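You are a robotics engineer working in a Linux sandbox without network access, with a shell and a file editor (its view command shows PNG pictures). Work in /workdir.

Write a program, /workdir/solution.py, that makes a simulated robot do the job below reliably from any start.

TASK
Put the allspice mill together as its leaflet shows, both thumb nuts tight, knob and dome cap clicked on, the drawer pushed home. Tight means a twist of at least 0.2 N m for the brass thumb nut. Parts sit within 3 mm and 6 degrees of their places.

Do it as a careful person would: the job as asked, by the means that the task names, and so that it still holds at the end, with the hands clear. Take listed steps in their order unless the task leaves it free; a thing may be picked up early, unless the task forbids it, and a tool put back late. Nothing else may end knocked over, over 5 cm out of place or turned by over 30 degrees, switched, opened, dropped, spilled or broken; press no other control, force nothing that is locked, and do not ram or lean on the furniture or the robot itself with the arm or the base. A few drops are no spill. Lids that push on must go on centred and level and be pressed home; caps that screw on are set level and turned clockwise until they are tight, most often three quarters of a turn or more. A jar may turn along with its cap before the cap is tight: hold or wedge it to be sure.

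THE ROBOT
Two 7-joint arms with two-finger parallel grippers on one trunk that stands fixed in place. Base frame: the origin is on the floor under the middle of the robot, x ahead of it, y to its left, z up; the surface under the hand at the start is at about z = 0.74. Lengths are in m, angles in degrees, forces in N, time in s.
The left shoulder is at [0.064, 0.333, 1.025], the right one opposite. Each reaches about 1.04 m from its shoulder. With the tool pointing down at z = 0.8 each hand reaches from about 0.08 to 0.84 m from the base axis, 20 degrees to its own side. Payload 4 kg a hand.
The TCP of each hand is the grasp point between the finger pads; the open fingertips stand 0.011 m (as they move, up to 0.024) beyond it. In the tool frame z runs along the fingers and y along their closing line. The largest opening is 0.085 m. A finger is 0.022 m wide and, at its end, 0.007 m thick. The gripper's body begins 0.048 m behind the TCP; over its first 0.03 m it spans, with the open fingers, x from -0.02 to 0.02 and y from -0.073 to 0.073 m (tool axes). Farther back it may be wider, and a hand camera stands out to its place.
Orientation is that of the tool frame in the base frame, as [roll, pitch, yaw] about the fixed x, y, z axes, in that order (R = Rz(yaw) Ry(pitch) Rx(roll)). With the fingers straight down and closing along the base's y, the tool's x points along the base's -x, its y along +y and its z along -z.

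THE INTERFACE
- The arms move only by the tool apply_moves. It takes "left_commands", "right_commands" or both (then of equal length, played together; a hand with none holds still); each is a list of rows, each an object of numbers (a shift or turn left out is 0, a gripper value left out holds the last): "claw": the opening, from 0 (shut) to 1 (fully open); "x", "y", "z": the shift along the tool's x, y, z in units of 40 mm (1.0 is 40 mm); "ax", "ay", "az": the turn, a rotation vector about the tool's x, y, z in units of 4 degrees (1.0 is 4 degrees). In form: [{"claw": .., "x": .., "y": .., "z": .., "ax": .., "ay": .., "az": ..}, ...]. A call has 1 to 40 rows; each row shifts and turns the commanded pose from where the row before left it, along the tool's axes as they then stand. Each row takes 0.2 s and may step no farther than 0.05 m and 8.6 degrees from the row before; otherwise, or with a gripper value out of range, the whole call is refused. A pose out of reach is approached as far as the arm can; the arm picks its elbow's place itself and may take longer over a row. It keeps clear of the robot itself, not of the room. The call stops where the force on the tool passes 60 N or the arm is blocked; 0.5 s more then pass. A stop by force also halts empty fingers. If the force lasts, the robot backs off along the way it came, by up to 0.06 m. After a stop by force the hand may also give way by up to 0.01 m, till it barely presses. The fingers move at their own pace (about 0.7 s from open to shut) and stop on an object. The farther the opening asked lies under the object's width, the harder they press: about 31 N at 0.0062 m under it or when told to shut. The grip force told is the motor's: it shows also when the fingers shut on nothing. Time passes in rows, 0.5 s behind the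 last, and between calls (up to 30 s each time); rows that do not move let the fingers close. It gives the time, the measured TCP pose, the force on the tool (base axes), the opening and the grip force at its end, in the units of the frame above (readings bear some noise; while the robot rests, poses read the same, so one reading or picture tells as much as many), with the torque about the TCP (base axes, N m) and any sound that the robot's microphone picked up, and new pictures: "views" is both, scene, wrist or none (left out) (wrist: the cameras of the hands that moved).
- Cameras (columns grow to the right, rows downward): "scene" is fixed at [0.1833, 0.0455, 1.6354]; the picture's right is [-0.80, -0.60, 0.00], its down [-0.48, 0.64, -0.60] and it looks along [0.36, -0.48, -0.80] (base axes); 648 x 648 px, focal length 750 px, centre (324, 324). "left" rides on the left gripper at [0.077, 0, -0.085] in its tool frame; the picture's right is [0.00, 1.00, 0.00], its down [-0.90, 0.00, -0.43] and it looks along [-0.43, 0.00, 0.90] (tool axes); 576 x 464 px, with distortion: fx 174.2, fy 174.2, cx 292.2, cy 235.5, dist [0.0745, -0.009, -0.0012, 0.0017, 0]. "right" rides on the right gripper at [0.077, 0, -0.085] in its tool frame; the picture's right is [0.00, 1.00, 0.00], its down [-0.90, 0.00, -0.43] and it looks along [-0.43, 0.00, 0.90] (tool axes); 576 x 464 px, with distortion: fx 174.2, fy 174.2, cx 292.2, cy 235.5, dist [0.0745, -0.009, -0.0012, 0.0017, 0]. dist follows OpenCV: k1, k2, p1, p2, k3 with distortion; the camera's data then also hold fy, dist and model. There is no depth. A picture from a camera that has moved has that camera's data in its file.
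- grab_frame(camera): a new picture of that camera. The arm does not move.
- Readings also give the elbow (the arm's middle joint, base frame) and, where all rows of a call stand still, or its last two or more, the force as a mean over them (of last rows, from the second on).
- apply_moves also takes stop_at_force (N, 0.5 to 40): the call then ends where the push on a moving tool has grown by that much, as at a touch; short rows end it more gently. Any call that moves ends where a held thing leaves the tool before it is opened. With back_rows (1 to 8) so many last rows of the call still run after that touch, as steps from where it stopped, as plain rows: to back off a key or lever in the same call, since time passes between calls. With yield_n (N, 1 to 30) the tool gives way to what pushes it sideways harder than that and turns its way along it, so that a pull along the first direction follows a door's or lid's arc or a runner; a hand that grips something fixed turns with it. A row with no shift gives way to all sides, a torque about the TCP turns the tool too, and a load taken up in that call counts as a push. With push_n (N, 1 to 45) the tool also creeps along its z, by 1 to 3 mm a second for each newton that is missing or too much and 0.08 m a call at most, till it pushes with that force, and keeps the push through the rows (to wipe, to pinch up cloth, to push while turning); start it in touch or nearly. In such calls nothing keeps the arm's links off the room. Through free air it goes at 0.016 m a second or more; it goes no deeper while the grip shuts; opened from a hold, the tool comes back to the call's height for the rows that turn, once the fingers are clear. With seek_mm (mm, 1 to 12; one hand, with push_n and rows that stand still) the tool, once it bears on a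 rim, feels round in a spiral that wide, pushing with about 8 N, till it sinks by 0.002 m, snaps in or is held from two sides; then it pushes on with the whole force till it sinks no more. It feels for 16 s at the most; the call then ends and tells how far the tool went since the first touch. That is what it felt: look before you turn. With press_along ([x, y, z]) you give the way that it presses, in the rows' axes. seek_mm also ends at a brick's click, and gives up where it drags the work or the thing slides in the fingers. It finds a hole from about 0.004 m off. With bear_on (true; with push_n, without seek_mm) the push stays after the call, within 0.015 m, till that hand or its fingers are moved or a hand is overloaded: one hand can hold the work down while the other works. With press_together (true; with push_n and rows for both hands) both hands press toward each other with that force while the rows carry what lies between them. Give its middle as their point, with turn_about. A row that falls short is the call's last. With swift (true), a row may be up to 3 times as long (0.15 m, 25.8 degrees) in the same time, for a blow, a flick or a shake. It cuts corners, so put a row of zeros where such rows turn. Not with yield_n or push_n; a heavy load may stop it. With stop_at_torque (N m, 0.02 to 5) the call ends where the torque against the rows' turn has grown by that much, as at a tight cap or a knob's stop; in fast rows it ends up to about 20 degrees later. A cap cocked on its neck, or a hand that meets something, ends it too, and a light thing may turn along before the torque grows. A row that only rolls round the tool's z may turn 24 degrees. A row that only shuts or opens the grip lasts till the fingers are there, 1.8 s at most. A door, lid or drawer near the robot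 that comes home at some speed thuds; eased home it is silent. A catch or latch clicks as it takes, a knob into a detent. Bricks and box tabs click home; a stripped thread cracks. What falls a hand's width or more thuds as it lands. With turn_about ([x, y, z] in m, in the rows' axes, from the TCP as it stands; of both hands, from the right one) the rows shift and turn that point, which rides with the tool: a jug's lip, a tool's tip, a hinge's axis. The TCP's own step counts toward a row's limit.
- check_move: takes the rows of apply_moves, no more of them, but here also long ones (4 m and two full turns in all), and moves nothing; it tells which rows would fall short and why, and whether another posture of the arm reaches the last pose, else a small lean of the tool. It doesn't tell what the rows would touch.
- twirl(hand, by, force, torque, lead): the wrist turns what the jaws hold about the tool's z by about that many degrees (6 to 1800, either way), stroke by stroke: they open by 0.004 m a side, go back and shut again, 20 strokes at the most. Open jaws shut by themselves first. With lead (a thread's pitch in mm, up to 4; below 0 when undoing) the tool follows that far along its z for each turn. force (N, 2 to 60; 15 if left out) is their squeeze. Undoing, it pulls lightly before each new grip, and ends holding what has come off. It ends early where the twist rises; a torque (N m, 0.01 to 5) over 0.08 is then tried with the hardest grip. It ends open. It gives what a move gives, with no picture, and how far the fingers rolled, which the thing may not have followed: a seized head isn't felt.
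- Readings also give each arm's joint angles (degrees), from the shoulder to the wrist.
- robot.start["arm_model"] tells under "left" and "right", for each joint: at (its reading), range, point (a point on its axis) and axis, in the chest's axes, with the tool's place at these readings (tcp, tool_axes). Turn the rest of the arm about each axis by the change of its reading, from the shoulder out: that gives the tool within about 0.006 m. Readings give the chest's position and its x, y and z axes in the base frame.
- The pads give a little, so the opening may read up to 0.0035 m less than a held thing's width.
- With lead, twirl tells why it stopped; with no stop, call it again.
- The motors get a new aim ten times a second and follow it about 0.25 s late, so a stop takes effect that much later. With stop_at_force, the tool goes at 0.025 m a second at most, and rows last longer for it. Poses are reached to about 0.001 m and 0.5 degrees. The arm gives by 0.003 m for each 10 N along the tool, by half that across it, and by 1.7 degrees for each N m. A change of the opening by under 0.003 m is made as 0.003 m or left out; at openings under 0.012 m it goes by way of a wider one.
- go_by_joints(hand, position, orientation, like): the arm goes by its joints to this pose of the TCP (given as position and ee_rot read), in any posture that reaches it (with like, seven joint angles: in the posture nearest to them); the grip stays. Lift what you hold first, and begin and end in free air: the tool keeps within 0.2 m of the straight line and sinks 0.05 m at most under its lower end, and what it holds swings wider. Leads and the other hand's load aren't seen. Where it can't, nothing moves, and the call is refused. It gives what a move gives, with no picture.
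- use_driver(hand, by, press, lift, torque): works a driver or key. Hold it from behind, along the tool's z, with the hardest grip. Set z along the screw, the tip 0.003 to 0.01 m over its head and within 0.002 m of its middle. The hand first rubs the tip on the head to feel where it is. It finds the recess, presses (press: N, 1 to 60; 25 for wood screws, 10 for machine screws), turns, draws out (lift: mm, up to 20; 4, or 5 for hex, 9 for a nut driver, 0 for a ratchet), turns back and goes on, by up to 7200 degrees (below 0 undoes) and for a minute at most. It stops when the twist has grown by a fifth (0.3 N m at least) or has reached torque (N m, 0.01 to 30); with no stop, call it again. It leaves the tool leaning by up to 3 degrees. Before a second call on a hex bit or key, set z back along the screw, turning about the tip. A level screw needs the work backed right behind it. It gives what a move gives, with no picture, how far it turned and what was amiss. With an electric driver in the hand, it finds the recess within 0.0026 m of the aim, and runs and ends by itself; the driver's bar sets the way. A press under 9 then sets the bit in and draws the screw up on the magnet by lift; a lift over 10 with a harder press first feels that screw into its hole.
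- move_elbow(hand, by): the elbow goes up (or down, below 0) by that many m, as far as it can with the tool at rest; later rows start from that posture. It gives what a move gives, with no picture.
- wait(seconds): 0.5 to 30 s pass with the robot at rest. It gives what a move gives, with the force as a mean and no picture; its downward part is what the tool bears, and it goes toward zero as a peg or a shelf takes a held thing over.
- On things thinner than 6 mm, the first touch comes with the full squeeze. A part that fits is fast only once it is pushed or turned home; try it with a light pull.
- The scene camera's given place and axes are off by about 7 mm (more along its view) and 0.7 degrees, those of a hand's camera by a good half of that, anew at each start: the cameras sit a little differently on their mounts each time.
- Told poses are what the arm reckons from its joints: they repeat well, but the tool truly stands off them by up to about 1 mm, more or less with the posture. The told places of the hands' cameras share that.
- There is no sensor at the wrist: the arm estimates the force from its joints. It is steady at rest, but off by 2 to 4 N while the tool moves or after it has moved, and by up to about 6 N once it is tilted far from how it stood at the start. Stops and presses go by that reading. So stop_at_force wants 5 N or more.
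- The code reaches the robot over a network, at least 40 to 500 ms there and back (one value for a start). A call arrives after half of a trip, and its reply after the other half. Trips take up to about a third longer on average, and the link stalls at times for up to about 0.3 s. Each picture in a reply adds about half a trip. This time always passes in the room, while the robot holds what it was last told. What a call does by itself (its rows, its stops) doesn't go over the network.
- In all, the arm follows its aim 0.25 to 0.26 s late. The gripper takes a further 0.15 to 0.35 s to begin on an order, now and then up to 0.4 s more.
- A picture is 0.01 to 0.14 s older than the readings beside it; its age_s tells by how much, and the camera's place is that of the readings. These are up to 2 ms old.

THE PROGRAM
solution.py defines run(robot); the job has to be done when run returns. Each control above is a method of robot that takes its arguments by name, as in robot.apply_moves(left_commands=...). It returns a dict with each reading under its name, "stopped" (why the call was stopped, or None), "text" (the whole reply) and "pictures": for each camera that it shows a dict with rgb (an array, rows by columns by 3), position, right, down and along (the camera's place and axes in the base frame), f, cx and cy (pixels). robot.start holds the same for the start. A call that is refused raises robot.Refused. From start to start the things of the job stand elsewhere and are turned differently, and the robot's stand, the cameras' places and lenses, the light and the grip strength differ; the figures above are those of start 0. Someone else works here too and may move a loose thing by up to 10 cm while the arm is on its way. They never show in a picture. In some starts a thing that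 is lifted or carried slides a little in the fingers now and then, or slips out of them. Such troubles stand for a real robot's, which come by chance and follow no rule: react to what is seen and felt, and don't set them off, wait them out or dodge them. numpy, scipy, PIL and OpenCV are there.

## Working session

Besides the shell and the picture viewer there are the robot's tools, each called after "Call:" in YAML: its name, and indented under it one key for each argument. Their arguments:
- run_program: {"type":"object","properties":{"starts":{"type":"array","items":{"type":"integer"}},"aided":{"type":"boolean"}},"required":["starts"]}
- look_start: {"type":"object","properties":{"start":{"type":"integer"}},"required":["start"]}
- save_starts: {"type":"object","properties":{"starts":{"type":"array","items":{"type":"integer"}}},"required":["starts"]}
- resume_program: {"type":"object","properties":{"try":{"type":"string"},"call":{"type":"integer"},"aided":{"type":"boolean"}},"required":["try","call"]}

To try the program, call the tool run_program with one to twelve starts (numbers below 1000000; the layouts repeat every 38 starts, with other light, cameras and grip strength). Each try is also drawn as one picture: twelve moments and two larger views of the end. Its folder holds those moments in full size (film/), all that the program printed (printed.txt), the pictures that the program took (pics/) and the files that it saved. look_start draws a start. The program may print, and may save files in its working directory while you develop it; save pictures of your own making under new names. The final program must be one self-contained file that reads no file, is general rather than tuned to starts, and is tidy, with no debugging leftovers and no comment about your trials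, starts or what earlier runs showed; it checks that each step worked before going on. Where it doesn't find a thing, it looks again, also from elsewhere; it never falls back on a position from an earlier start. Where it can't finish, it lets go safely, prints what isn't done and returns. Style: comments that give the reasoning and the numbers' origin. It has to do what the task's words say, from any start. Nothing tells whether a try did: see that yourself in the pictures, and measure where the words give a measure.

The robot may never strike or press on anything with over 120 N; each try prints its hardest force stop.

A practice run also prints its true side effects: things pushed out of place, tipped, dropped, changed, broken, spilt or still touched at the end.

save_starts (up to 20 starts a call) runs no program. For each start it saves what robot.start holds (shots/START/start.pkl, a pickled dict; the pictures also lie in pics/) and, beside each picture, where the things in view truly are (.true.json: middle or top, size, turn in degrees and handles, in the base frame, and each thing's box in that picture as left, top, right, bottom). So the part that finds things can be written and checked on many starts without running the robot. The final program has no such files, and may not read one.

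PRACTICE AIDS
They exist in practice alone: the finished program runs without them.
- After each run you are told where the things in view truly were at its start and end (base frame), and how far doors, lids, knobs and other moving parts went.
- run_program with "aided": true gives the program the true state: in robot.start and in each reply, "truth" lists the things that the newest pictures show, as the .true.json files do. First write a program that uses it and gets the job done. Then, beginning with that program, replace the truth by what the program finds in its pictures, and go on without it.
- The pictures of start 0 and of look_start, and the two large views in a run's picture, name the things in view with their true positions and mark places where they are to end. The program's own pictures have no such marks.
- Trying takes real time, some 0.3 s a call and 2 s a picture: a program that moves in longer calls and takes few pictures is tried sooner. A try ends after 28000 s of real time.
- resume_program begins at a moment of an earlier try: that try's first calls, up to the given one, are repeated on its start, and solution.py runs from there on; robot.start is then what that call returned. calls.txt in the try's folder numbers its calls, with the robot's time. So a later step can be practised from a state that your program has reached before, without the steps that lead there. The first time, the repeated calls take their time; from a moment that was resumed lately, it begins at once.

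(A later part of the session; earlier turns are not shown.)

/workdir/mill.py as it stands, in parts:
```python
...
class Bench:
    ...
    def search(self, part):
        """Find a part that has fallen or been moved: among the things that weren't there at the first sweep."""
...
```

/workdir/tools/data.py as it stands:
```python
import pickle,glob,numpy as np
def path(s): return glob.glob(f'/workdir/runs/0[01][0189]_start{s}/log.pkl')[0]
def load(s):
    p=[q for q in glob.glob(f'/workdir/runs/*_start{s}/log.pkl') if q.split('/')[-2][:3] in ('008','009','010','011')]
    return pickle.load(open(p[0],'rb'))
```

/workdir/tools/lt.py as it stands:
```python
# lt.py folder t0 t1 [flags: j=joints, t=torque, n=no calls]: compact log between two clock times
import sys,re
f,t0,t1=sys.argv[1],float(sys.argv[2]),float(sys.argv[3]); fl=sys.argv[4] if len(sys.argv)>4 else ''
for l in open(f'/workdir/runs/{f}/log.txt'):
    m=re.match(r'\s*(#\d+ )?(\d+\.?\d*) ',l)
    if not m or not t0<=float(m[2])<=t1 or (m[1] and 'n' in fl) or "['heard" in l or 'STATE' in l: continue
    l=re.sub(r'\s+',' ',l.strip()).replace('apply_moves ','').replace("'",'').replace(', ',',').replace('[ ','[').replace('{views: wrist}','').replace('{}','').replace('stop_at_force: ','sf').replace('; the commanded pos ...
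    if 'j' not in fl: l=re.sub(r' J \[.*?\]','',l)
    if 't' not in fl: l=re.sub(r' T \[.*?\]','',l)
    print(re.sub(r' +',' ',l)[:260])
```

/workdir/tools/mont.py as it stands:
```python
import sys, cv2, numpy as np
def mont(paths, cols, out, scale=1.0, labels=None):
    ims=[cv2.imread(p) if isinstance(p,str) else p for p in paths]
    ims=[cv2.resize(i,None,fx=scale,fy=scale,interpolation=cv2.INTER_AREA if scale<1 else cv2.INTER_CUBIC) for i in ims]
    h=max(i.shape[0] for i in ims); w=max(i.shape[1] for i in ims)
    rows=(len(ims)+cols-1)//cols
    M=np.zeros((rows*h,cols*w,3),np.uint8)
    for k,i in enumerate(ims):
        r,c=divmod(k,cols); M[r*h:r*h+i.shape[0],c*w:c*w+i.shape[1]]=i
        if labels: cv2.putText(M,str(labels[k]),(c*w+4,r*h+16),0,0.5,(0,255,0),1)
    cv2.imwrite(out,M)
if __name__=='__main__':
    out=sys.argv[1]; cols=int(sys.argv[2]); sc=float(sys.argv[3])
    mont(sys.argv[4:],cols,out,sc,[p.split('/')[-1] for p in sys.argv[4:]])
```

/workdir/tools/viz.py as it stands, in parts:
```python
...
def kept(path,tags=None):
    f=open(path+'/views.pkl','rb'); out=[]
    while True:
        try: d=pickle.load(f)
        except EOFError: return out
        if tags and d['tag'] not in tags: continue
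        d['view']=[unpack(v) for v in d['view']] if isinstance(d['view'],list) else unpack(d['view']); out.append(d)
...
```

```bash
cd /workdir; python3 tools/lt.py 024_start4 0 110 j | sed -n '20,48p' | cut -c1-260
```

```text
#17 47.5 n=7 claw=85 -> [420.1 -180.6 989.1] [-180.0,0.2,-90.0] F [-1.72,-0.41,-0.61] w 0.0853 0.1 J [-109 -54 -75 99 -52 96 -55]
#18 49.8 n=6 claw=85 -> [419.9 -270.2 989.7] [-180.0,0.2,-90.0] F [-1.24,-0.84,0.18] w 0.0853 0.0 J [-118 -49 -76 103 -48 92 -42]
#19 52.1 n=6 claw=85 -> [420.1 -359.7 990.6] [-180.0,0.0,-89.9] F [-0.09,-1.45,-0.18] w 0.0853 0.0 J [-131 -45 -79 104 -44 88 -32]
#20 54.7 n=7 claw=85 -> [419.7 -450.5 990.4] [-180.0,0.0,-89.9] F [-1.62,0.03,0.2] w 0.0853 0.0 J [-147 -43 -85 101 -43 86 -22]
#21 57.0 n=6 claw=85 -> [420.1 -540. 989.9] [-180.0,0.0,-89.9] F [-1.63,-0.95,-0.42] w 0.0853 0.1 J [-164 -43 -92 94 -43 86 -14]
#22 59.4 n=7 claw=85 -> [420.4 -605.9 990.5] [-180.0,-0.3,-89.8] F [-0.1,1.5,0.2] w 0.0853 0.1 J [-175 -52 -86 87 -52 94 -4] right hand out of reach,approached as far as the arm can: row 5 (row 5: joint 1 at its end (1 is at the shoulder); short by 0.024 m and
59 TROUBLE the arm stopped on its way (out of reach)
#23 63.7 n=16 claw=85 -> [422.5 -89.4 990.3] [180.0,0.2,-90.1] F [-2.19,-0.96,0.16] w 0.0853 0.0 J [-103 -57 -77 91 -57 101 -68]
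#24 66.3 n=7 claw=85 -> [419.9 -180. 990.8] [179.9,-0.3,-90.0] F [-2.86,-0.25,0.73] w 0.0853 0.0 J [-109 -53 -76 99 -51 96 -56]
#25 68.8 n=7 claw=85 -> [419.4 -270. 989.7] [-179.7,0.1,-90.0] F [-1.66,-0.37,0.73] w 0.0853 0.0 J [-118 -49 -76 104 -47 91 -43]
#26 71.3 n=7 claw=85 -> [419.6 -359.8 990.1] [179.8,0.1,-90.0] F [-1.77,-1.1,0.34] w 0.0853 0.0 J [-131 -44 -80 104 -44 87 -32]
#27 73.9 n=7 claw=85 -> [419.6 -450. 990.1] [179.8,0.0,-90.0] F [-0.02,-0.1,0.38] w 0.0853 0.0 J [-147 -42 -86 101 -42 85 -23]
#28 76.4 n=7 claw=85 -> [419.3 -540.3 990. ] [-179.5,-0.2,-90.0] F [-1.6,-0.7,-0.24] w 0.0853 0.1 J [-164 -42 -92 95 -43 85 -15]
#29 78.7 n=6 claw=85 -> [419.8 -604.3 990.4] [179.8,-0.1,-90.0] F [-1.3,-0.4,-1.0] w 0.0853 0.0 J [-175 -52 -86 87 -52 94 -4] right hand out of reach,approached as far as the arm can: row 4 (row 4: joint 1 at its end (1 is at the shoulder); short by 0.026 m an
79 TROUBLE the arm stopped on its way (out of reach)
#30 83.0 n=16 claw=85 -> [419.5 -88.9 990. ] [-180.0,-0.1,-90.0] F [-0.53,-0.56,0.03] w 0.0853 0.0 J [-103 -57 -77 91 -56 100 -69]
#31 85.5 n=7 claw=85 -> [420.5 -180.2 990. ] [-180.0,0.0,-90.0] F [-1.24,-1.12,0.26] w 0.0853 0.0 J [-109 -53 -76 99 -51 95 -56]
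#32 87.9 n=6 claw=85 -> [420.2 -270.5 989.9] [-180.0,0.0,-90.0] F [-0.94,-1.71,0.24] w 0.0853 0.0 J [-118 -49 -77 103 -47 91 -43]
#33 90.2 n=6 claw=85 -> [420. -360.3 989.1] [-180.0,0.0,-90.0] F [-1.96,-0.73,-0.82] w 0.0853 0.0 J [-131 -44 -80 104 -44 87 -32]
#34 92.6 n=6 claw=85 -> [419.8 -449.9 989.5] [-180.0,0.0,-90.0] F [-0.99,-0.59,-0.52] w 0.0853 0.1 J [-147 -42 -86 101 -42 84 -23]
#35 95.1 n=7 claw=85 -> [419.8 -539.9 989.8] [-180.0,0.0,-90.0] F [-1.35,-1.8,0.18] w 0.0853 0.1 J [-164 -42 -93 94 -42 85 -15]
#36 97.5 n=7 claw=85 -> [421.4 -604.6 990.4] [179.9,0.0,-90.0] F [-2.0,1.6,0.2] w 0.0853 0.2 J [-175 -52 -86 87 -52 94 -5] right hand out of reach,approached as far as the arm can: row 5 (row 5: joint 1 at its end (1 is at the shoulder); short by 0.025 m and 0
98 TROUBLE the arm stopped on its way (out of reach)
#37 101.9 n=16 claw=85 -> [418.3 -89.5 989.8] [-179.8,0.0,-89.9] F [-2.41,0.6,0.01] w 0.0853 0.1 J [-102 -57 -76 92 -56 100 -68]
#38 104.4 n=7 claw=85 -> [419.2 -179.5 990.3] [-179.9,0.0,-89.8] F [-0.28,-0.03,-0.83] w 0.0853 0.1 J [-108 -53 -76 99 -51 95 -55]
#39 107.1 n=7 claw=85 -> [419.7 -270.3 990.1] [-179.9,0.0,-89.8] F [-2.67,-2.04,-0.18] w 0.0853 0.0 J [-118 -49 -76 103 -47 91 -43]
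#40 109.5 n=6 claw=85 -> [419.7 -360.2 990.3] [-179.9,0.0,-90.3] F [-1.43,-1.03,-1.36] w 0.0853 0.2 J [-131 -44 -80 104 -44 87 -32]
```

```bash
cd /workdir; python3 tools/lt.py 024_start56 100 260 n | grep -v "locate.* 16 " | cut -c1-200 | head -30; echo; python3 tools/lt.py 024_start64 0 900 n | grep -E "TROUBLE|examine|plan|searched|nut (bef|aft)" | cut -c1-200; grep -h "nut before\|nut after" runs/024_start{8,69,78,86}/log.txt | cut -c1-100
```

```text
112 spot burr True merit 0.58 moved [0.02 -0.74] -0.0 tool yaw 44 tilt 0
120 TROUBLE the burr slipped out of the fingers
179 locate burr 3 [399. -449.] [740.] merit 0.62 mid [399.5 -449.6 750.3] lean 0 axis 0 yaw 0 cpu 0.8
179 examine burr True rest 0 truth [399. -450. 750.] foot 740 yaw -137.0 tilt 0
179 searched burr True truth [399. -450. 750.] foot 740 yaw -137.0 tilt 0
188 spot burr True merit 0.61 moved [-0.24 -0.18] -0.0 tool yaw 43 tilt 0
196 TROUBLE the burr slipped out of the fingers
252 locate burr 3 [448. -467.] [740.] merit 0.61 mid [448. -467.2 749.2] lean 0 axis 0 yaw 0 cpu 0.8
252 examine burr True rest 0 truth [448. -467. 750.] foot 740 yaw -125.0 tilt 0
252 searched burr True truth [448. -467. 750.] foot 740 yaw -125.0 tilt 0
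255 spot burr True merit 0.63 moved [-0.33 -0.43] -1.0 tool yaw 236 tilt -0

189 nut before truth [650. -437. 875.] foot 868 yaw -9.0 tilt 0
340 nut after truth [650. -438. 869.] foot 862 yaw -32.0 tilt 0 turned 2700
361 nut before truth [644. -334. 875.] foot 868 yaw -60.0 tilt 0
506 nut after truth [644. -334. 869.] foot 862 yaw -85.0 tilt 0 turned 2705
518 TROUBLE the bush slipped out of the fingers
571 examine bush True rest 0 truth [801. -51. 750.] foot 740 yaw -80.0 tilt 0
571 searched bush True truth [801. -51. 750.] foot 740 yaw -80.0 tilt 0
247 nut before truth [ 571. -373.  875.] foot 868 yaw -171.0 tilt 0
392 nut after truth [ 571. -373.  869.] foot 862 yaw 153.0 tilt 0 turned 2967
413 nut before truth [ 557. -476.  875.] foot 868 yaw -127.0 tilt 0
558 nut after truth [ 554. -476.  869.] foot 862 yaw -164.0 tilt 0 turned 2968
324 nut before truth [ 605. -703.  875.] foot 868 yaw 96.0 tilt 0
485 nut after truth [ 605. -703.  869.] foot 862 yaw 67.0 tilt 0 turned 2491
506 nut before truth [ 501. -707.  875.] foot 868 yaw -84.0 tilt 0
654 nut after truth [ 501. -707.  869.] foot 862 yaw -113.0 tilt 0 turned 2361
262 nut before truth [ 659. -421.  875.] foot 868 yaw -179.0 tilt 0
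421 nut after truth [ 659. -421.  869.] foot 862 yaw 157.0 tilt 0 turned 2707
442 nut before truth [ 644. -318.  875.] foot 868 yaw -178.0 tilt 0
601 nut after truth [ 644. -318.  869.] foot 862 yaw 157.0 tilt 0 turned 2728
214 nut before truth [ 644. -407.  875.] foot 868 yaw -118.0 tilt 0
353 nut after truth [ 644. -407.  869.] foot 862 yaw -146.0 tilt 0 turned 2244
376 nut before truth [ 634. -303.  875.] foot 868 yaw -175.0 tilt 0
520 nut after truth [ 634. -303.  869.] foot 862 yaw 157.0 tilt 0 turned 2289
```

```bash
cd /workdir; cat > tmp/nt.py <<'E'
import re,sys
for f in sys.argv[1:]:
    L=open(f'runs/{f}/log.txt').read().split('\n'); out=[]
    for i,l in enumerate(L):
        if 'nut before' in l: out.append('\n '+f)
        if 'stop_at_torque' in l:
            tz=lambda l: float(re.search(r"T \[(.*?)\]",l)[1].split(',')[2])
            yaw=lambda l: float(re.search(r"\] \[(.*?)\] F",l)[1].split(',')[2])
            g=float(re.search(r" w [\d.]+ ([\d.]+)",l)[1])
            out.append('%.2f/%.2f/%.2f%s'%(tz(L[i-1]),tz(l),tz(L[i+1]),'S%.0f'%((yaw(L[i-1])-yaw(l))%360) if 'stopped' in l else ''))
        if 'nut after' in l: out.append('g%.0f'%g)
    print(' '.join(out))
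E
python3 tmp/nt.py 024_start8 024_start64 024_start78 024_start69 024_start86 023_start62
```

```text
 024_start8 0.01/0.11/0.05 0.04/0.11/0.05 0.05/0.13/0.16 -0.07/0.03/0.06 0.07/0.02/0.06 0.04/-0.08/0.14 0.05/0.10/-0.02 0.07/0.16/0.13 0.00/0.37/-0.14 0.10/0.26/0.03 0.14/0.21/-0.03 g42 
 024_start8 0.00/0.01/-0.06 -0.04/-0.16/0.18 0.11/-0.06/-0.06 0.16/-0.02/0.16 0.23/-0.11/-0.10 -0.03/-0.04/0.06 -0.08/0.00/-0.01 -0.06/0.10/-0.01 0.27/0.42/-0.06 -0.06/0.40/0.11 0.15/0.32/0.06 g34

 024_start64 -0.05/0.06/0.05 0.01/0.04/-0.06 -0.08/-0.02/0.13 0.03/-0.11/-0.04 0.08/-0.06/0.04 0.00/-0.08/-0.07 0.05/-0.09/0.03 0.12/0.07/0.04 -0.09/-0.01/0.10S21 0.08/0.22/0.07 -0.06/-0.07/0.00S26 0.11/0.18/0.07 g19 
 024_start64 0.01/0.00/-0.09 0.05/0.00/0.01 -0.04/0.00/0.01 -0.07/-0.04/0.05 0.03/0.09/-0.09 -0.04/-0.05/0.03 0.02/0.09/0.08 0.02/0.11/-0.08 -0.03/0.03/-0.03S32 0.02/0.12/0.05 0.00/0.14/-0.01 g19

 024_start78 -0.10/-0.07/-0.13 -0.05/-0.01/-0.02 -0.14/-0.15/-0.14 -0.10/-0.18/-0.22 -0.12/-0.14/-0.11 -0.10/-0.09/-0.04 -0.12/-0.02/-0.08 -0.01/-0.03/-0.01 -0.03/0.01/-0.16 -0.11/-0.16/-0.15S76 -0.15/-0.19/-0.14S29 -0.12/0.03/-0.04 -0.09/-0.02/-0.10S78 g23 
 024_start78 -0.13/-0.18/-0.10 -0.27/-0.03/-0.02S159 -0.04/-0.07/-0.04 -0.11/-0.14/-0.04 -0.09/-0.08/-0.04 -0.03/-0.03/-0.17 -0.12/-0.11/-0.13 -0.16/-0.05/-0.09 0.05/0.04/-0.02 0.01/0.01/-0.07 0.02/0.03/-0.13 -0.04/0.06/0.05S28 g24

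 024_start69 -0.03/-0.05/0.08 -0.08/-0.01/-0.03 -0.02/-0.06/-0.06 -0.01/0.05/0.11 -0.05/-0.04/-0.06 -0.05/0.15/0.07 -0.13/0.13/0.06 -0.05/0.05/0.10 0.13/0.05/-0.18 -0.15/-0.03/-0.10S20 -0.14/-0.20/-0.10S30 -0.01/-0.21/-0.09S8 g30 
 024_start69 0.01/-0.08/-0.06 -0.03/-0.24/-0.24 -0.02/-0.09/-0.06 -0.12/-0.02/0.07 -0.05/-0.08/-0.05 -0.12/0.04/0.13 -0.04/-0.03/-0.07 0.16/-0.04/-0.01 0.08/0.14/0.02 0.09/-0.04/0.01S17 0.01/-0.25/-0.12S6 -0.10/-0.12/0.03S32 g31

 024_start86 0.28/0.08/0.16 0.24/0.14/0.27 0.21/0.14/0.00 0.17/0.10/0.11 0.23/0.13/0.13 0.13/0.26/0.25 0.40/0.28/0.25 0.19/0.26/0.17 0.09/-0.03/0.18S19 0.23/0.00/0.12S31 0.09/0.14/0.21S33 g28 
 024_start86 0.17/0.22/0.14 0.19/0.20/0.17 0.39/0.11/0.25 0.13/0.25/0.22 0.09/0.17/0.23 0.22/0.20/0.29 0.17/-0.01/0.01 0.12/0.16/0.02 0.04/-0.24/0.20S20 0.18/-0.04/0.18S50 0.18/0.16/0.16S51 g31

 023_start62 -0.03/-0.14/-0.06 -0.11/-0.07/-0.13 -0.06/-0.14/-0.14 0.07/-0.04/-0.13 -0.14/0.06/0.07S136 -0.10/-0.01/-0.11 0.09/-0.03/-0.01 -0.07/-0.04/-0.04 -0.09/0.21/0.27S223 0.01/-0.31/-0.11S91 -0.19/-0.48/-0.21S8 g35 
 023_start62 0.17/-0.09/-0.07 -0.21/-0.13/-0.14S66 -0.32/0.13/0.13S13 0.02/-0.02/0.07 0.12/-0.16/-0.14 0.02/0.05/-0.13 0.04/0.10/-0.10 0.06/0.01/-0.01 0.10/0.09/0.00 0.05/-0.09/-0.14 -0.08/0.01/0.07S176 0.14/0.10/0.09S24 -0.02/0.11/-0.07S20 g33
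```

```bash
cd /workdir; for s in 76 78 84 89 62 60; do echo == $s; grep -E "twirl|part nut" runs/020_start$s/log.txt | grep -v "^ " | sed -E 's/q [0-9.]+ \[[^]]*\]//' | cut -c1-150 | head -9; done; grep -h "twirl" runs/020_start76/log.txt | grep "^ " | head -1 | cut -c1-200; python3 - <<'E'
import sys; sys.path.insert(0,'tools')
from viz import *
d=kept('runs/024_start64',('check',))[-1]
print([t for t in d['truth'] if 'nut' in t['name']][0])
E
```

```text
== 76
186 part nut  truth [ 652. -424.  875.] foot 868 yaw 71.0 tilt 0
253.4 twirl 790.0 5 None 0.8925
326.4 twirl 900.0 6 None 0.8921
399.0 twirl 720.0 6 None 0.8911
443.0 twirl 290.0 4 the twist at the wrist rose to the torque asked for 0.8914
502.7 twirl 479.0 5 the twist at the wrist rose to the torque asked for 0.8914
527 part nut  truth [ 656. -320.  875.] foot 868 yaw -169.0 tilt 0
594.4 twirl 850.0 6 None 0.893
655.0 twirl 720.0 5 None 0.8921
== 78
193 part nut  truth [ 659. -421.  875.] foot 868 yaw -179.0 tilt 0
263.6 twirl 970.0 6 None 0.8927
323.7 twirl 710.0 5 None 0.8918
386.9 twirl 720.0 5 None 0.8899
447.9 twirl 541.0 6 None 0.8891
513.2 twirl 429.0 6 None 0.8898
576.3 twirl 453.0 7 None 0.8899
639.1 twirl 620.0 8 None 0.8888
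700.8 twirl 180.0 2 the grip shut on nothing 0.9001
== 84
240 part nut  truth [ 568. -408.  875.] foot 868 yaw 174.0 tilt 0
311.3 twirl 980.0 6 None 0.8929
384.7 twirl 900.0 6 None 0.8919
439.6 twirl 360.0 5 the twist at the wrist rose to the torque asked for 0.8917
510.5 twirl 870.0 6 None 0.8919
578.1 twirl 730.0 5 None 0.8927
644.4 twirl 720.0 5 None 0.8933
706.7 twirl 540.0 6 None 0.8933
764.1 twirl 418.0 5 the twist at the wrist rose to the torque asked for 0.8937
== 89
197 part nut  truth [ 648. -408.  875.] foot 868 yaw -45.0 tilt 0
263.3 twirl 780.0 5 None 0.8922
337.0 twirl 890.0 6 None 0.8898
407.0 twirl 650.0 6 the twist at the wrist rose to the torque asked for 0.8884
468.7 twirl 600.0 4 None 0.8901
533.3 twirl 720.0 5 None 0.8901
577.5 twirl 238.0 4 the twist at the wrist rose to the torque asked for 0.8898
641.3 twirl 538.0 6 the twist at the wrist rose to the torque asked for 0.8896
664 part nut  truth [ 649. -304.  875.] foot 868 yaw -123.0 tilt 0
== 62
230 part nut  truth [ 477. -205.  875.] foot 868 yaw -144.0 tilt 0
300.2 twirl 810.0 6 None 0.8938
361.1 twirl 720.0 5 None 0.8932
430.6 twirl 656.0 6 the twist at the wrist rose to the torque asked for 0.8924
444.1 twirl 1.0 2 the twist at the wrist rose to the torque asked for 0.8924
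473 part nut  truth [ 395. -269.  875.] foot 868 yaw -95.0 tilt 0
546.9 twirl 940.0 6 None 0.8926
608.6 twirl 720.0 5 None 0.8914
664.5 twirl 502.0 5 the twist at the wrist rose to the torque asked for 0.8908
== 60
249 part nut  truth [ 605. -239.  875.] foot 868 yaw 38.0 tilt 0
314.9 twirl 790.0 5 None 0.8943
375.7 twirl 720.0 5 None 0.8922
442.8 twirl 681.0 6 the twist at the wrist rose to the torque asked for 0.891
469.1 twirl 90.0 4 the twist at the wrist rose to the torque asked for 0.891
491 part nut  truth [ 612. -343.  875.] foot 868 yaw -83.0 tilt 0
557.2 twirl 780.0 5 None 0.8932
617.4 twirl 720.0 5 None 0.8915
685.5 twirl 681.0 6 the twist at the wrist rose to the torque asked for 0.891
    #78 253.4 twirl n=0  {'hand': 'right', 'by': 1800, 'force': 20, 'torque': 0.35, 'lead': 1} -> [ 652.9 -423.6  892.5] [179.9, -0.6, 167.3] F [-0.58, 2.46, -1.76] T [-0.16, -0.07, -0.02] w 0.0384 0.
{'name': 'walnut mill box', 'centre': [0.647, -0.385, 0.806], 'size': [0.14, 0.14, 0.133], 'yaw': -87.0, 'tilt': 0, 'foot_top_z': [0.74, 0.873]}
```

```bash
cd /workdir; python3 tools/lt.py 024_start56 110 122;  python3 tools/lt.py 024_start56 186 197; python3 tools/lt.py 024_start56 252 300 | cut -c1-200 | head -30
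```

```text
#31 112.0 n=34 claw=53 -> [397.9 -446.4 826.6] [179.9,0.1,-135.9] F [1.21,-0.36,1.85] w 0.0528 0.0
112 spot burr True merit 0.58 moved [0.02 -0.74] -0.0 tool yaw 44 tilt 0
#32 115.1 n=11 {sf6} -> [398.2 -447.3 786.9] [179.8,0.1,-135.9] F [0.4,-1.1,1.7] w 0.0528 0.1
#33 116.8 n=5 {sf6} -> [397.8 -447.5 771.6] [179.9,0.1,-135.9] F [0.2,-0.1,2.0] w 0.0528 0.0
#34 118.1 n=1 claw=30 -> [397.9 -447.3 771.9] [-180.0,-0.4,-135.9] F [0.31,-0.99,1.76] w 0.04 35.5
#35 119.5 n=19 -> [412.7 -448. 820.3] [-179.8,-0.1,-128.9] F [0.7,-0.1,-0.6] w 0.03 0.1 stopped in row 5: the held thing left the tool
120 TROUBLE the burr slipped out of the fingers
#55 187.8 n=34 claw=53 -> [398.8 -449.9 828.7] [-180.0,0.4,-137.2] F [-0.22,-1.34,0.09] w 0.0532 0.1
188 spot burr True merit 0.61 moved [-0.24 -0.18] -0.0 tool yaw 43 tilt 0
#56 191.0 n=12 {sf6} -> [399. -449.2 786.6] [179.6,-0.2,-137.1] F [-0.3,-1.0,2.9] w 0.0532 0.1
#57 192.7 n=5 {sf6} -> [399.6 -449.9 772.5] [-179.9,-0.2,-137.2] F [0.9,-0.7,2.7] w 0.0532 0.1
#58 194.2 n=1 claw=30 -> [399.7 -450. 772.6] [180.0,-0.1,-136.7] F [0.94,-0.89,2.38] w 0.04 33.2
#59 196.1 n=18 -> [446.4 -449.5 854.9] [-179.7,-0.4,-114.6] F [0.9,0.1,3.0] w 0.0304 0.2 stopped in row 7: the held thing left the tool
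196 TROUBLE the burr slipped out of the fingers
#78 252.1 n=18 claw=85 -> [451.4 -447.1 838.6] [179.9,0.0,81.4] F [-0.5,-0.1,1.2] w 0.0848 0.0
252 locate burr 3 [448. -467.] [740.] merit 0.61 mid [448. -467.2 749.2] lean 0 axis 0 yaw 0 cpu 0.8
252 examine burr True rest 0 truth [448. -467. 750.] foot 740 yaw -125.0 tilt 0
252 searched burr True truth [448. -467. 750.] foot 740 yaw -125.0 tilt 0
#79 255.4 n=8 claw=53 -> [448. -468. 826.4] [-179.9,-0.2,56.2] F [-0.5,-0.3,2.2] w 0.0528 0.1
255 spot burr True merit 0.63 moved [-0.33 -0.43] -1.0 tool yaw 236 tilt -0
#80 258.5 n=11 {sf6} -> [448.1 -467.5 787.8] [179.8,0.3,54.9] F [0.0,0.0,6.0] w 0.0532 1.3
#81 259.9 n=5 {sf6} -> [447.7 -467.5 787.6] [179.7,-0.2,54.9] F [0.6,-0.1,2.6] w 0.0532 0.0 stopped in row 4: the force on the tool changed by as much as was asked; the commanded pose now lies on the 
#82 260.9 n=1 claw=53 -> [447.8 -467.6 787.8] [-179.9,-0.2,54.8] F [0.85,-0.15,3.19] w 0.0532 0.7
#83 262.0 n=2 -> [447.3 -466.7 842.7] [-179.8,-0.3,54.9] F [0.7,-0.8,2.3] w 0.0528 0.0
262 TROUBLE the burr wasnt gripped
#84 268.5 n=28 claw=53 -> [446.8 -467.2 824.9] [-180.0,-0.2,-125.0] F [0.2,-0.4,2.8] w 0.0528 0.1
268 spot burr True merit 0.60 moved [0.21 1.51] -0.0 tool yaw 55 tilt -0
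#85 271.5 n=11 {sf6} -> [448.6 -466. 787.7] [-179.6,-0.2,-124.9] F [-0.1,-0.7,5.6] w 0.0532 0.3
#86 272.9 n=5 {sf6} -> [448.3 -465.7 787.8] [-179.6,0.3,-125.0] F [-1.3,-0.6,3.1] w 0.0532 0.0 stopped in row 3: the force on the tool changed by as much as was asked; the commanded pose now lies on t
#87 273.8 n=1 claw=53 -> [447.6 -465.4 788.1] [179.8,0.3,-124.9] F [-0.26,-1.0,3.61] w 0.0532 0.0
#88 274.9 n=2 -> [447.9 -465.7 842.4] [179.9,0.3,-124.9] F [1.2,-0.6,1.3] w 0.0528 0.0
275 TROUBLE the burr wasnt gripped
#89 276.0 n=1 claw=53 -> [447.2 -466.6 825.4] [179.7,-0.2,-125.5] F [0.8,-0.3,4.1] w 0.0528 0.1
276 spot burr True merit 0.61 moved [-0.41 -0.24] 1.0 tool yaw 54 tilt -0
#90 279.0 n=11 {sf6} -> [448.4 -466.7 787.5] [-179.6,0.2,-123.8] F [1.1,-0.6,8.0] w 0.0536 1.1
#91 280.4 n=5 {sf6} -> [447.4 -465.8 787.8] [-179.9,-0.2,-123.8] F [0.4,-1.8,3.8] w 0.0532 0.1 stopped in row 3: the force on the tool changed by as much as was asked; the commanded pose now lies on t
#92 281.3 n=1 claw=53 -> [447.1 -465.7 788. ] [179.7,-0.2,-123.8] F [0.99,-1.52,3.99] w 0.0532 0.5
#93 282.4 n=2 -> [446.5 -466.2 842. ] [179.6,-0.1,-123.8] F [0.2,-0.8,1.5] w 0.0528 0.1
282 TROUBLE the burr wasnt gripped
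#94 288.9 n=28 claw=53 -> [446.8 -466.4 825.7] [180.0,0.0,55.8] F [0.7,-1.1,3.3] w 0.0528 0.0
289 spot burr True merit 0.66 moved [-0.51 -0.36] 0.0 tool yaw 236 tilt 0
#95 292.0 n=11 {sf6} -> [447.1 -467.3 787.4] [179.6,0.0,55.8] F [-0.6,-1.7,8.2] w 0.0536 1.0
#96 293.5 n=5 {sf6} -> [449.3 -468.9 786.8] [178.9,0.1,56.2] F [0.5,-1.0,3.7] w 0.0532 0.3 stopped in row 4: the force on the tool changed by as much as was asked; the commanded pose now lies on the r
#97 294.4 n=1 claw=53 -> [449.3 -468.9 786.8] [178.9,0.0,56.2] F [0.56,-1.09,3.76] w 0.0532 0.1
```

```bash
cd /workdir; python3 tools/lt.py 024_start4 0 36 j | sed -E 's/ F \[[^]]*\]//' | cut -c1-200; python3 - <<'E'
import pickle,numpy as np,glob,re
for s in range(0,40):
    d=pickle.load(open(f'/workdir/shots/{s}/start.pkl','rb'))
    print(s,np.round(d['right_joint angles']).astype(int),np.round(np.array(d['right_position'])*1000).astype(int),np.round(np.array(d['right_elbow'])*1000).astype(int),end=' | ' if s%2==0 else '\n')
print(d['arm_model']['right'])
E
```

```text
0 start 4
#1 2.5 n=0 -> [278.1 -365.6 1109.3] [180.0,-0.1,180.0] w 0.0853 0.1 J [-83 -22 -45 105 -15 91 -140]
#2 6.8 n=17 claw=85 -> [419.8 -89.9 989.4] [180.0,-0.2,-89.9] w 0.0853 0.1 J [-109 -31 -118 92 -28 75 -94]
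#3 9.4 n=7 claw=85 -> [419.9 -179.6 990.2] [-179.9,0.4,-90.0] w 0.0853 0.1 J [-115 -25 -116 99 -24 71 -84]
#4 11.9 n=7 claw=85 -> [419.4 -270.1 989.7] [179.9,-0.4,-89.9] w 0.0853 0.1 J [-124 -21 -114 103 -20 69 -73]
#5 14.2 n=6 claw=85 -> [419.5 -360.4 989.4] [179.9,0.2,-90.3] w 0.0853 0.1 J [-138 -21 -114 104 -20 69 -59]
#6 16.5 n=6 claw=85 -> [420.2 -449.7 990.2] [179.9,0.0,-89.8] w 0.0853 0.0 J [-155 -23 -116 101 -22 70 -44]
#7 19.1 n=7 claw=85 -> [419.8 -540.4 989.7] [-179.8,0.2,-90.1] w 0.0853 0.0 J [-171 -29 -115 94 -28 74 -29]
#8 21.7 n=6 claw=85 -> [421.1 -605.9 990.7] [-179.8,-0.1,-89.6] w 0.0853 0.0 J [-176 -50 -89 87 -50 92 -6] right hand out of reach,approached as far as the arm can: row 4 (row 4: joint 1 at its end (1
22 TROUBLE the arm stopped on its way (out of reach)
#9 26.1 n=16 claw=85 -> [421.5 -89.5 987.5] [-180.0,-0.3,-90.0] w 0.0853 0.0 J [-103 -58 -77 91 -56 100 -69]
#10 28.7 n=7 claw=85 -> [419.9 -179.9 990.3] [180.0,0.0,-90.4] w 0.0853 0.1 J [-109 -53 -76 99 -51 96 -56]
#11 31.3 n=7 claw=85 -> [420.8 -270.1 989.5] [-180.0,0.1,-89.7] w 0.0853 0.1 J [-118 -49 -77 103 -47 91 -43]
#12 33.6 n=6 claw=85 -> [420.2 -360.2 989.3] [179.8,0.2,-90.1] w 0.0853 0.2 J [-131 -44 -80 104 -44 87 -32]
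#13 35.9 n=6 claw=85 -> [420.4 -450.3 990.4] [-179.8,-0.2,-90.1] w 0.0853 0.0 J [-147 -42 -86 101 -42 84 -23]
0 [  -5   30   37   76  -18   80 -139] [ 510 -554 1020] [ 273 -355 1387] | 1 [  25   13   59   86  -11   88 -146] [ 420 -465 1108] [ 156 -295 1433]
2 [ -22   14   20   87   -5   80 -138] [ 386 -575 1070] [ 151 -373 1433] | 3 [  38   11   65   93  -10   82 -152] [ 412 -424 1085] [ 132 -284 1437]
4 [ -83  -22  -45  105  -15   91 -140] [ 278 -366 1109] [  33 -169 1413] | 5 [  25   15   58   86  -12   86 -147] [ 432 -454 1096] [ 165 -290 1431]
6 [   1    8   30  107   -4   67 -149] [ 370 -477 1008] [ 118 -335 1442] | 7 [ -23    1    5   93    0   86 -152] [ 342 -478 1114] [  63 -337 1446]
8 [ -16    6   22   99   -3   75 -141] [ 347 -536 1053] [ 106 -350 1443] | 9 [ -18   26   28   72  -12   85 -136] [ 464 -607 1066] [ 234 -393 1402]
10 [ -17    2   14  100    0   78 -149] [ 338 -491 1071] [  71 -339 1445] | 11 [ -22   19   21   86   -7   76 -137] [ 417 -593 1036] [ 189 -387 1421]
12 [ -22   13   20   95   -4   73 -137] [ 370 -570 1032] [ 145 -371 1435] | 13 [   1    7   33   88   -4   86 -148] [ 386 -494 1108] [ 116 -335 1442]
14 [ -25    0    4  102    0   77 -151] [ 331 -477 1067] [  59 -336 1446] | 15 [ -16   26   26   80  -12   76 -137] [ 468 -589 1014] [ 240 -388 1401]
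16 [ -20   20   22   85   -7   76 -138] [ 424 -585 1035] [ 194 -385 1420] | 17 [ -23   11   17   83   -3   87 -140] [ 375 -564 1111] [ 131 -366 1438]
18 [  -6   28   37   78  -17   80 -137] [ 488 -566 1030] [ 258 -359 1395] | 19 [ -12   27   30   80  -14   77 -137] [ 477 -581 1016] [ 249 -378 1398]
20 [  11   19   54   78  -15   91 -139] [ 442 -510 1117] [ 199 -310 1422] | 21 [  10   15   47   83  -11   87 -144] [ 428 -499 1103] [ 170 -318 1431]
22 [  -1   32   45   77  -22   80 -135] [ 508 -556 1014] [ 285 -340 1380] | 23 [  18   11   51   89   -9   84 -147] [ 409 -475 1094] [ 143 -311 1437]
24 [ -21   21   25   77   -9   84 -135] [ 427 -607 1074] [ 201 -390 1417] | 25 [ -16   27   29   77  -13   80 -135] [ 466 -605 1031] [ 243 -391 1399]
26 [ -30   18   13   92   -4   70 -136] [ 391 -604 1007] [ 174 -403 1423] | 27 [ -16    8   23   99   -3   74 -140] [ 354 -541 1043] [ 118 -353 1441]
28 [   1   11   34   83   -6   88 -147] [ 410 -500 1116] [ 143 -335 1437] | 29 [ -18   24   27   78  -11   80 -135] [ 450 -603 1045] [ 225 -390 1407]
30 [ -18   22   26   79  -10   81 -136] [ 439 -598 1055] [ 211 -386 1413] | 31 [  -1   21   40   80  -13   84 -140] [ 456 -536 1070] [ 215 -339 1416]
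32 [ -16   28   29   78  -14   77 -135] [ 473 -605 1010] [ 254 -392 1393] | 33 [ -22   11   20  101   -4   68 -138] [ 359 -558 1010] [ 138 -367 1437]
34 [  27   17   62   90  -15   82 -144] [ 438 -455 1072] [ 181 -278 1425] | 35 [  37   19   76   86  -18   89 -141] [ 427 -448 1106] [ 180 -254 1421]
36 [ -14   26   28   81  -12   76 -138] [ 468 -583 1014] [ 239 -382 1402] | 37 [ -20   23   26   78  -10   81 -134] [ 438 -612 1050] [ 217 -394 1410]
38 [  -4    7   28   87   -3   87 -149] [ 384 -496 1116] [ 112 -339 1442] | 39 [  23   12   57   86  -10   87 -146] [ 411 -473 1109] [ 148 -302 1435]
{'at': [22.84, 11.87, 57.22, 86.41, -10.0, 87.15, -145.64], 'range': [[-175.0, 175.0], [-126.0, 126.0], [-175.0, 175.0], [2.0, 145.0], [-175.0, 175.0], [-117.0, 117.0], [-175.0, 175.0]], 'point': [[0.06, -0.33, -0.1284], [0.0621, -0.335, 0.0], [0.1044, -0.324, 0.2059], [0.1478, -0.302, 0.4107], [0.3232, -0.4142, 0.3992], [0.4107, -0.4736, 0.3939], [0.4108, -0.4734, 0.2264]], 'axis': [[0.0, 0.0, 1.0], [-0.3882, 0.9216, 0.0], [-0.1895, -0.0798, -0.9786], [0.5481, 0.8184, -0.1729], [-0.825, 0.563, 0.0498], [0.5637, 0.826, 0.0005], [-0.0001, -0.0005, 1.0]], 'slides': [False, False, False, False, False, False, False], 'tcp': [0.4109, -0.4733, 0.0844], 'tool_axes': [[-1.0, -0.0009, -0.0001], [-0.0009, 1.0, 0.0005], [0.0001, 0.0005, -1.0]]}
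```

```bash
cd /workdir && ls && wc -l src/*.py
```

```text
log.txt
mill.py
pics
runs
shots
solution.py
src
start0
tmp
tools
   181 src/a_geometry.py
    44 src/b_parts.py
   153 src/c_camera.py
   137 src/d_fit.py
   107 src/e_search.py
   173 src/f_hand.py
   213 src/g_recognise.py
   115 src/h_grips.py
   222 src/i_bench.py
   221 src/j_handling.py
   463 src/k_job.py
    15 src/z_run.py
  2044 total
```

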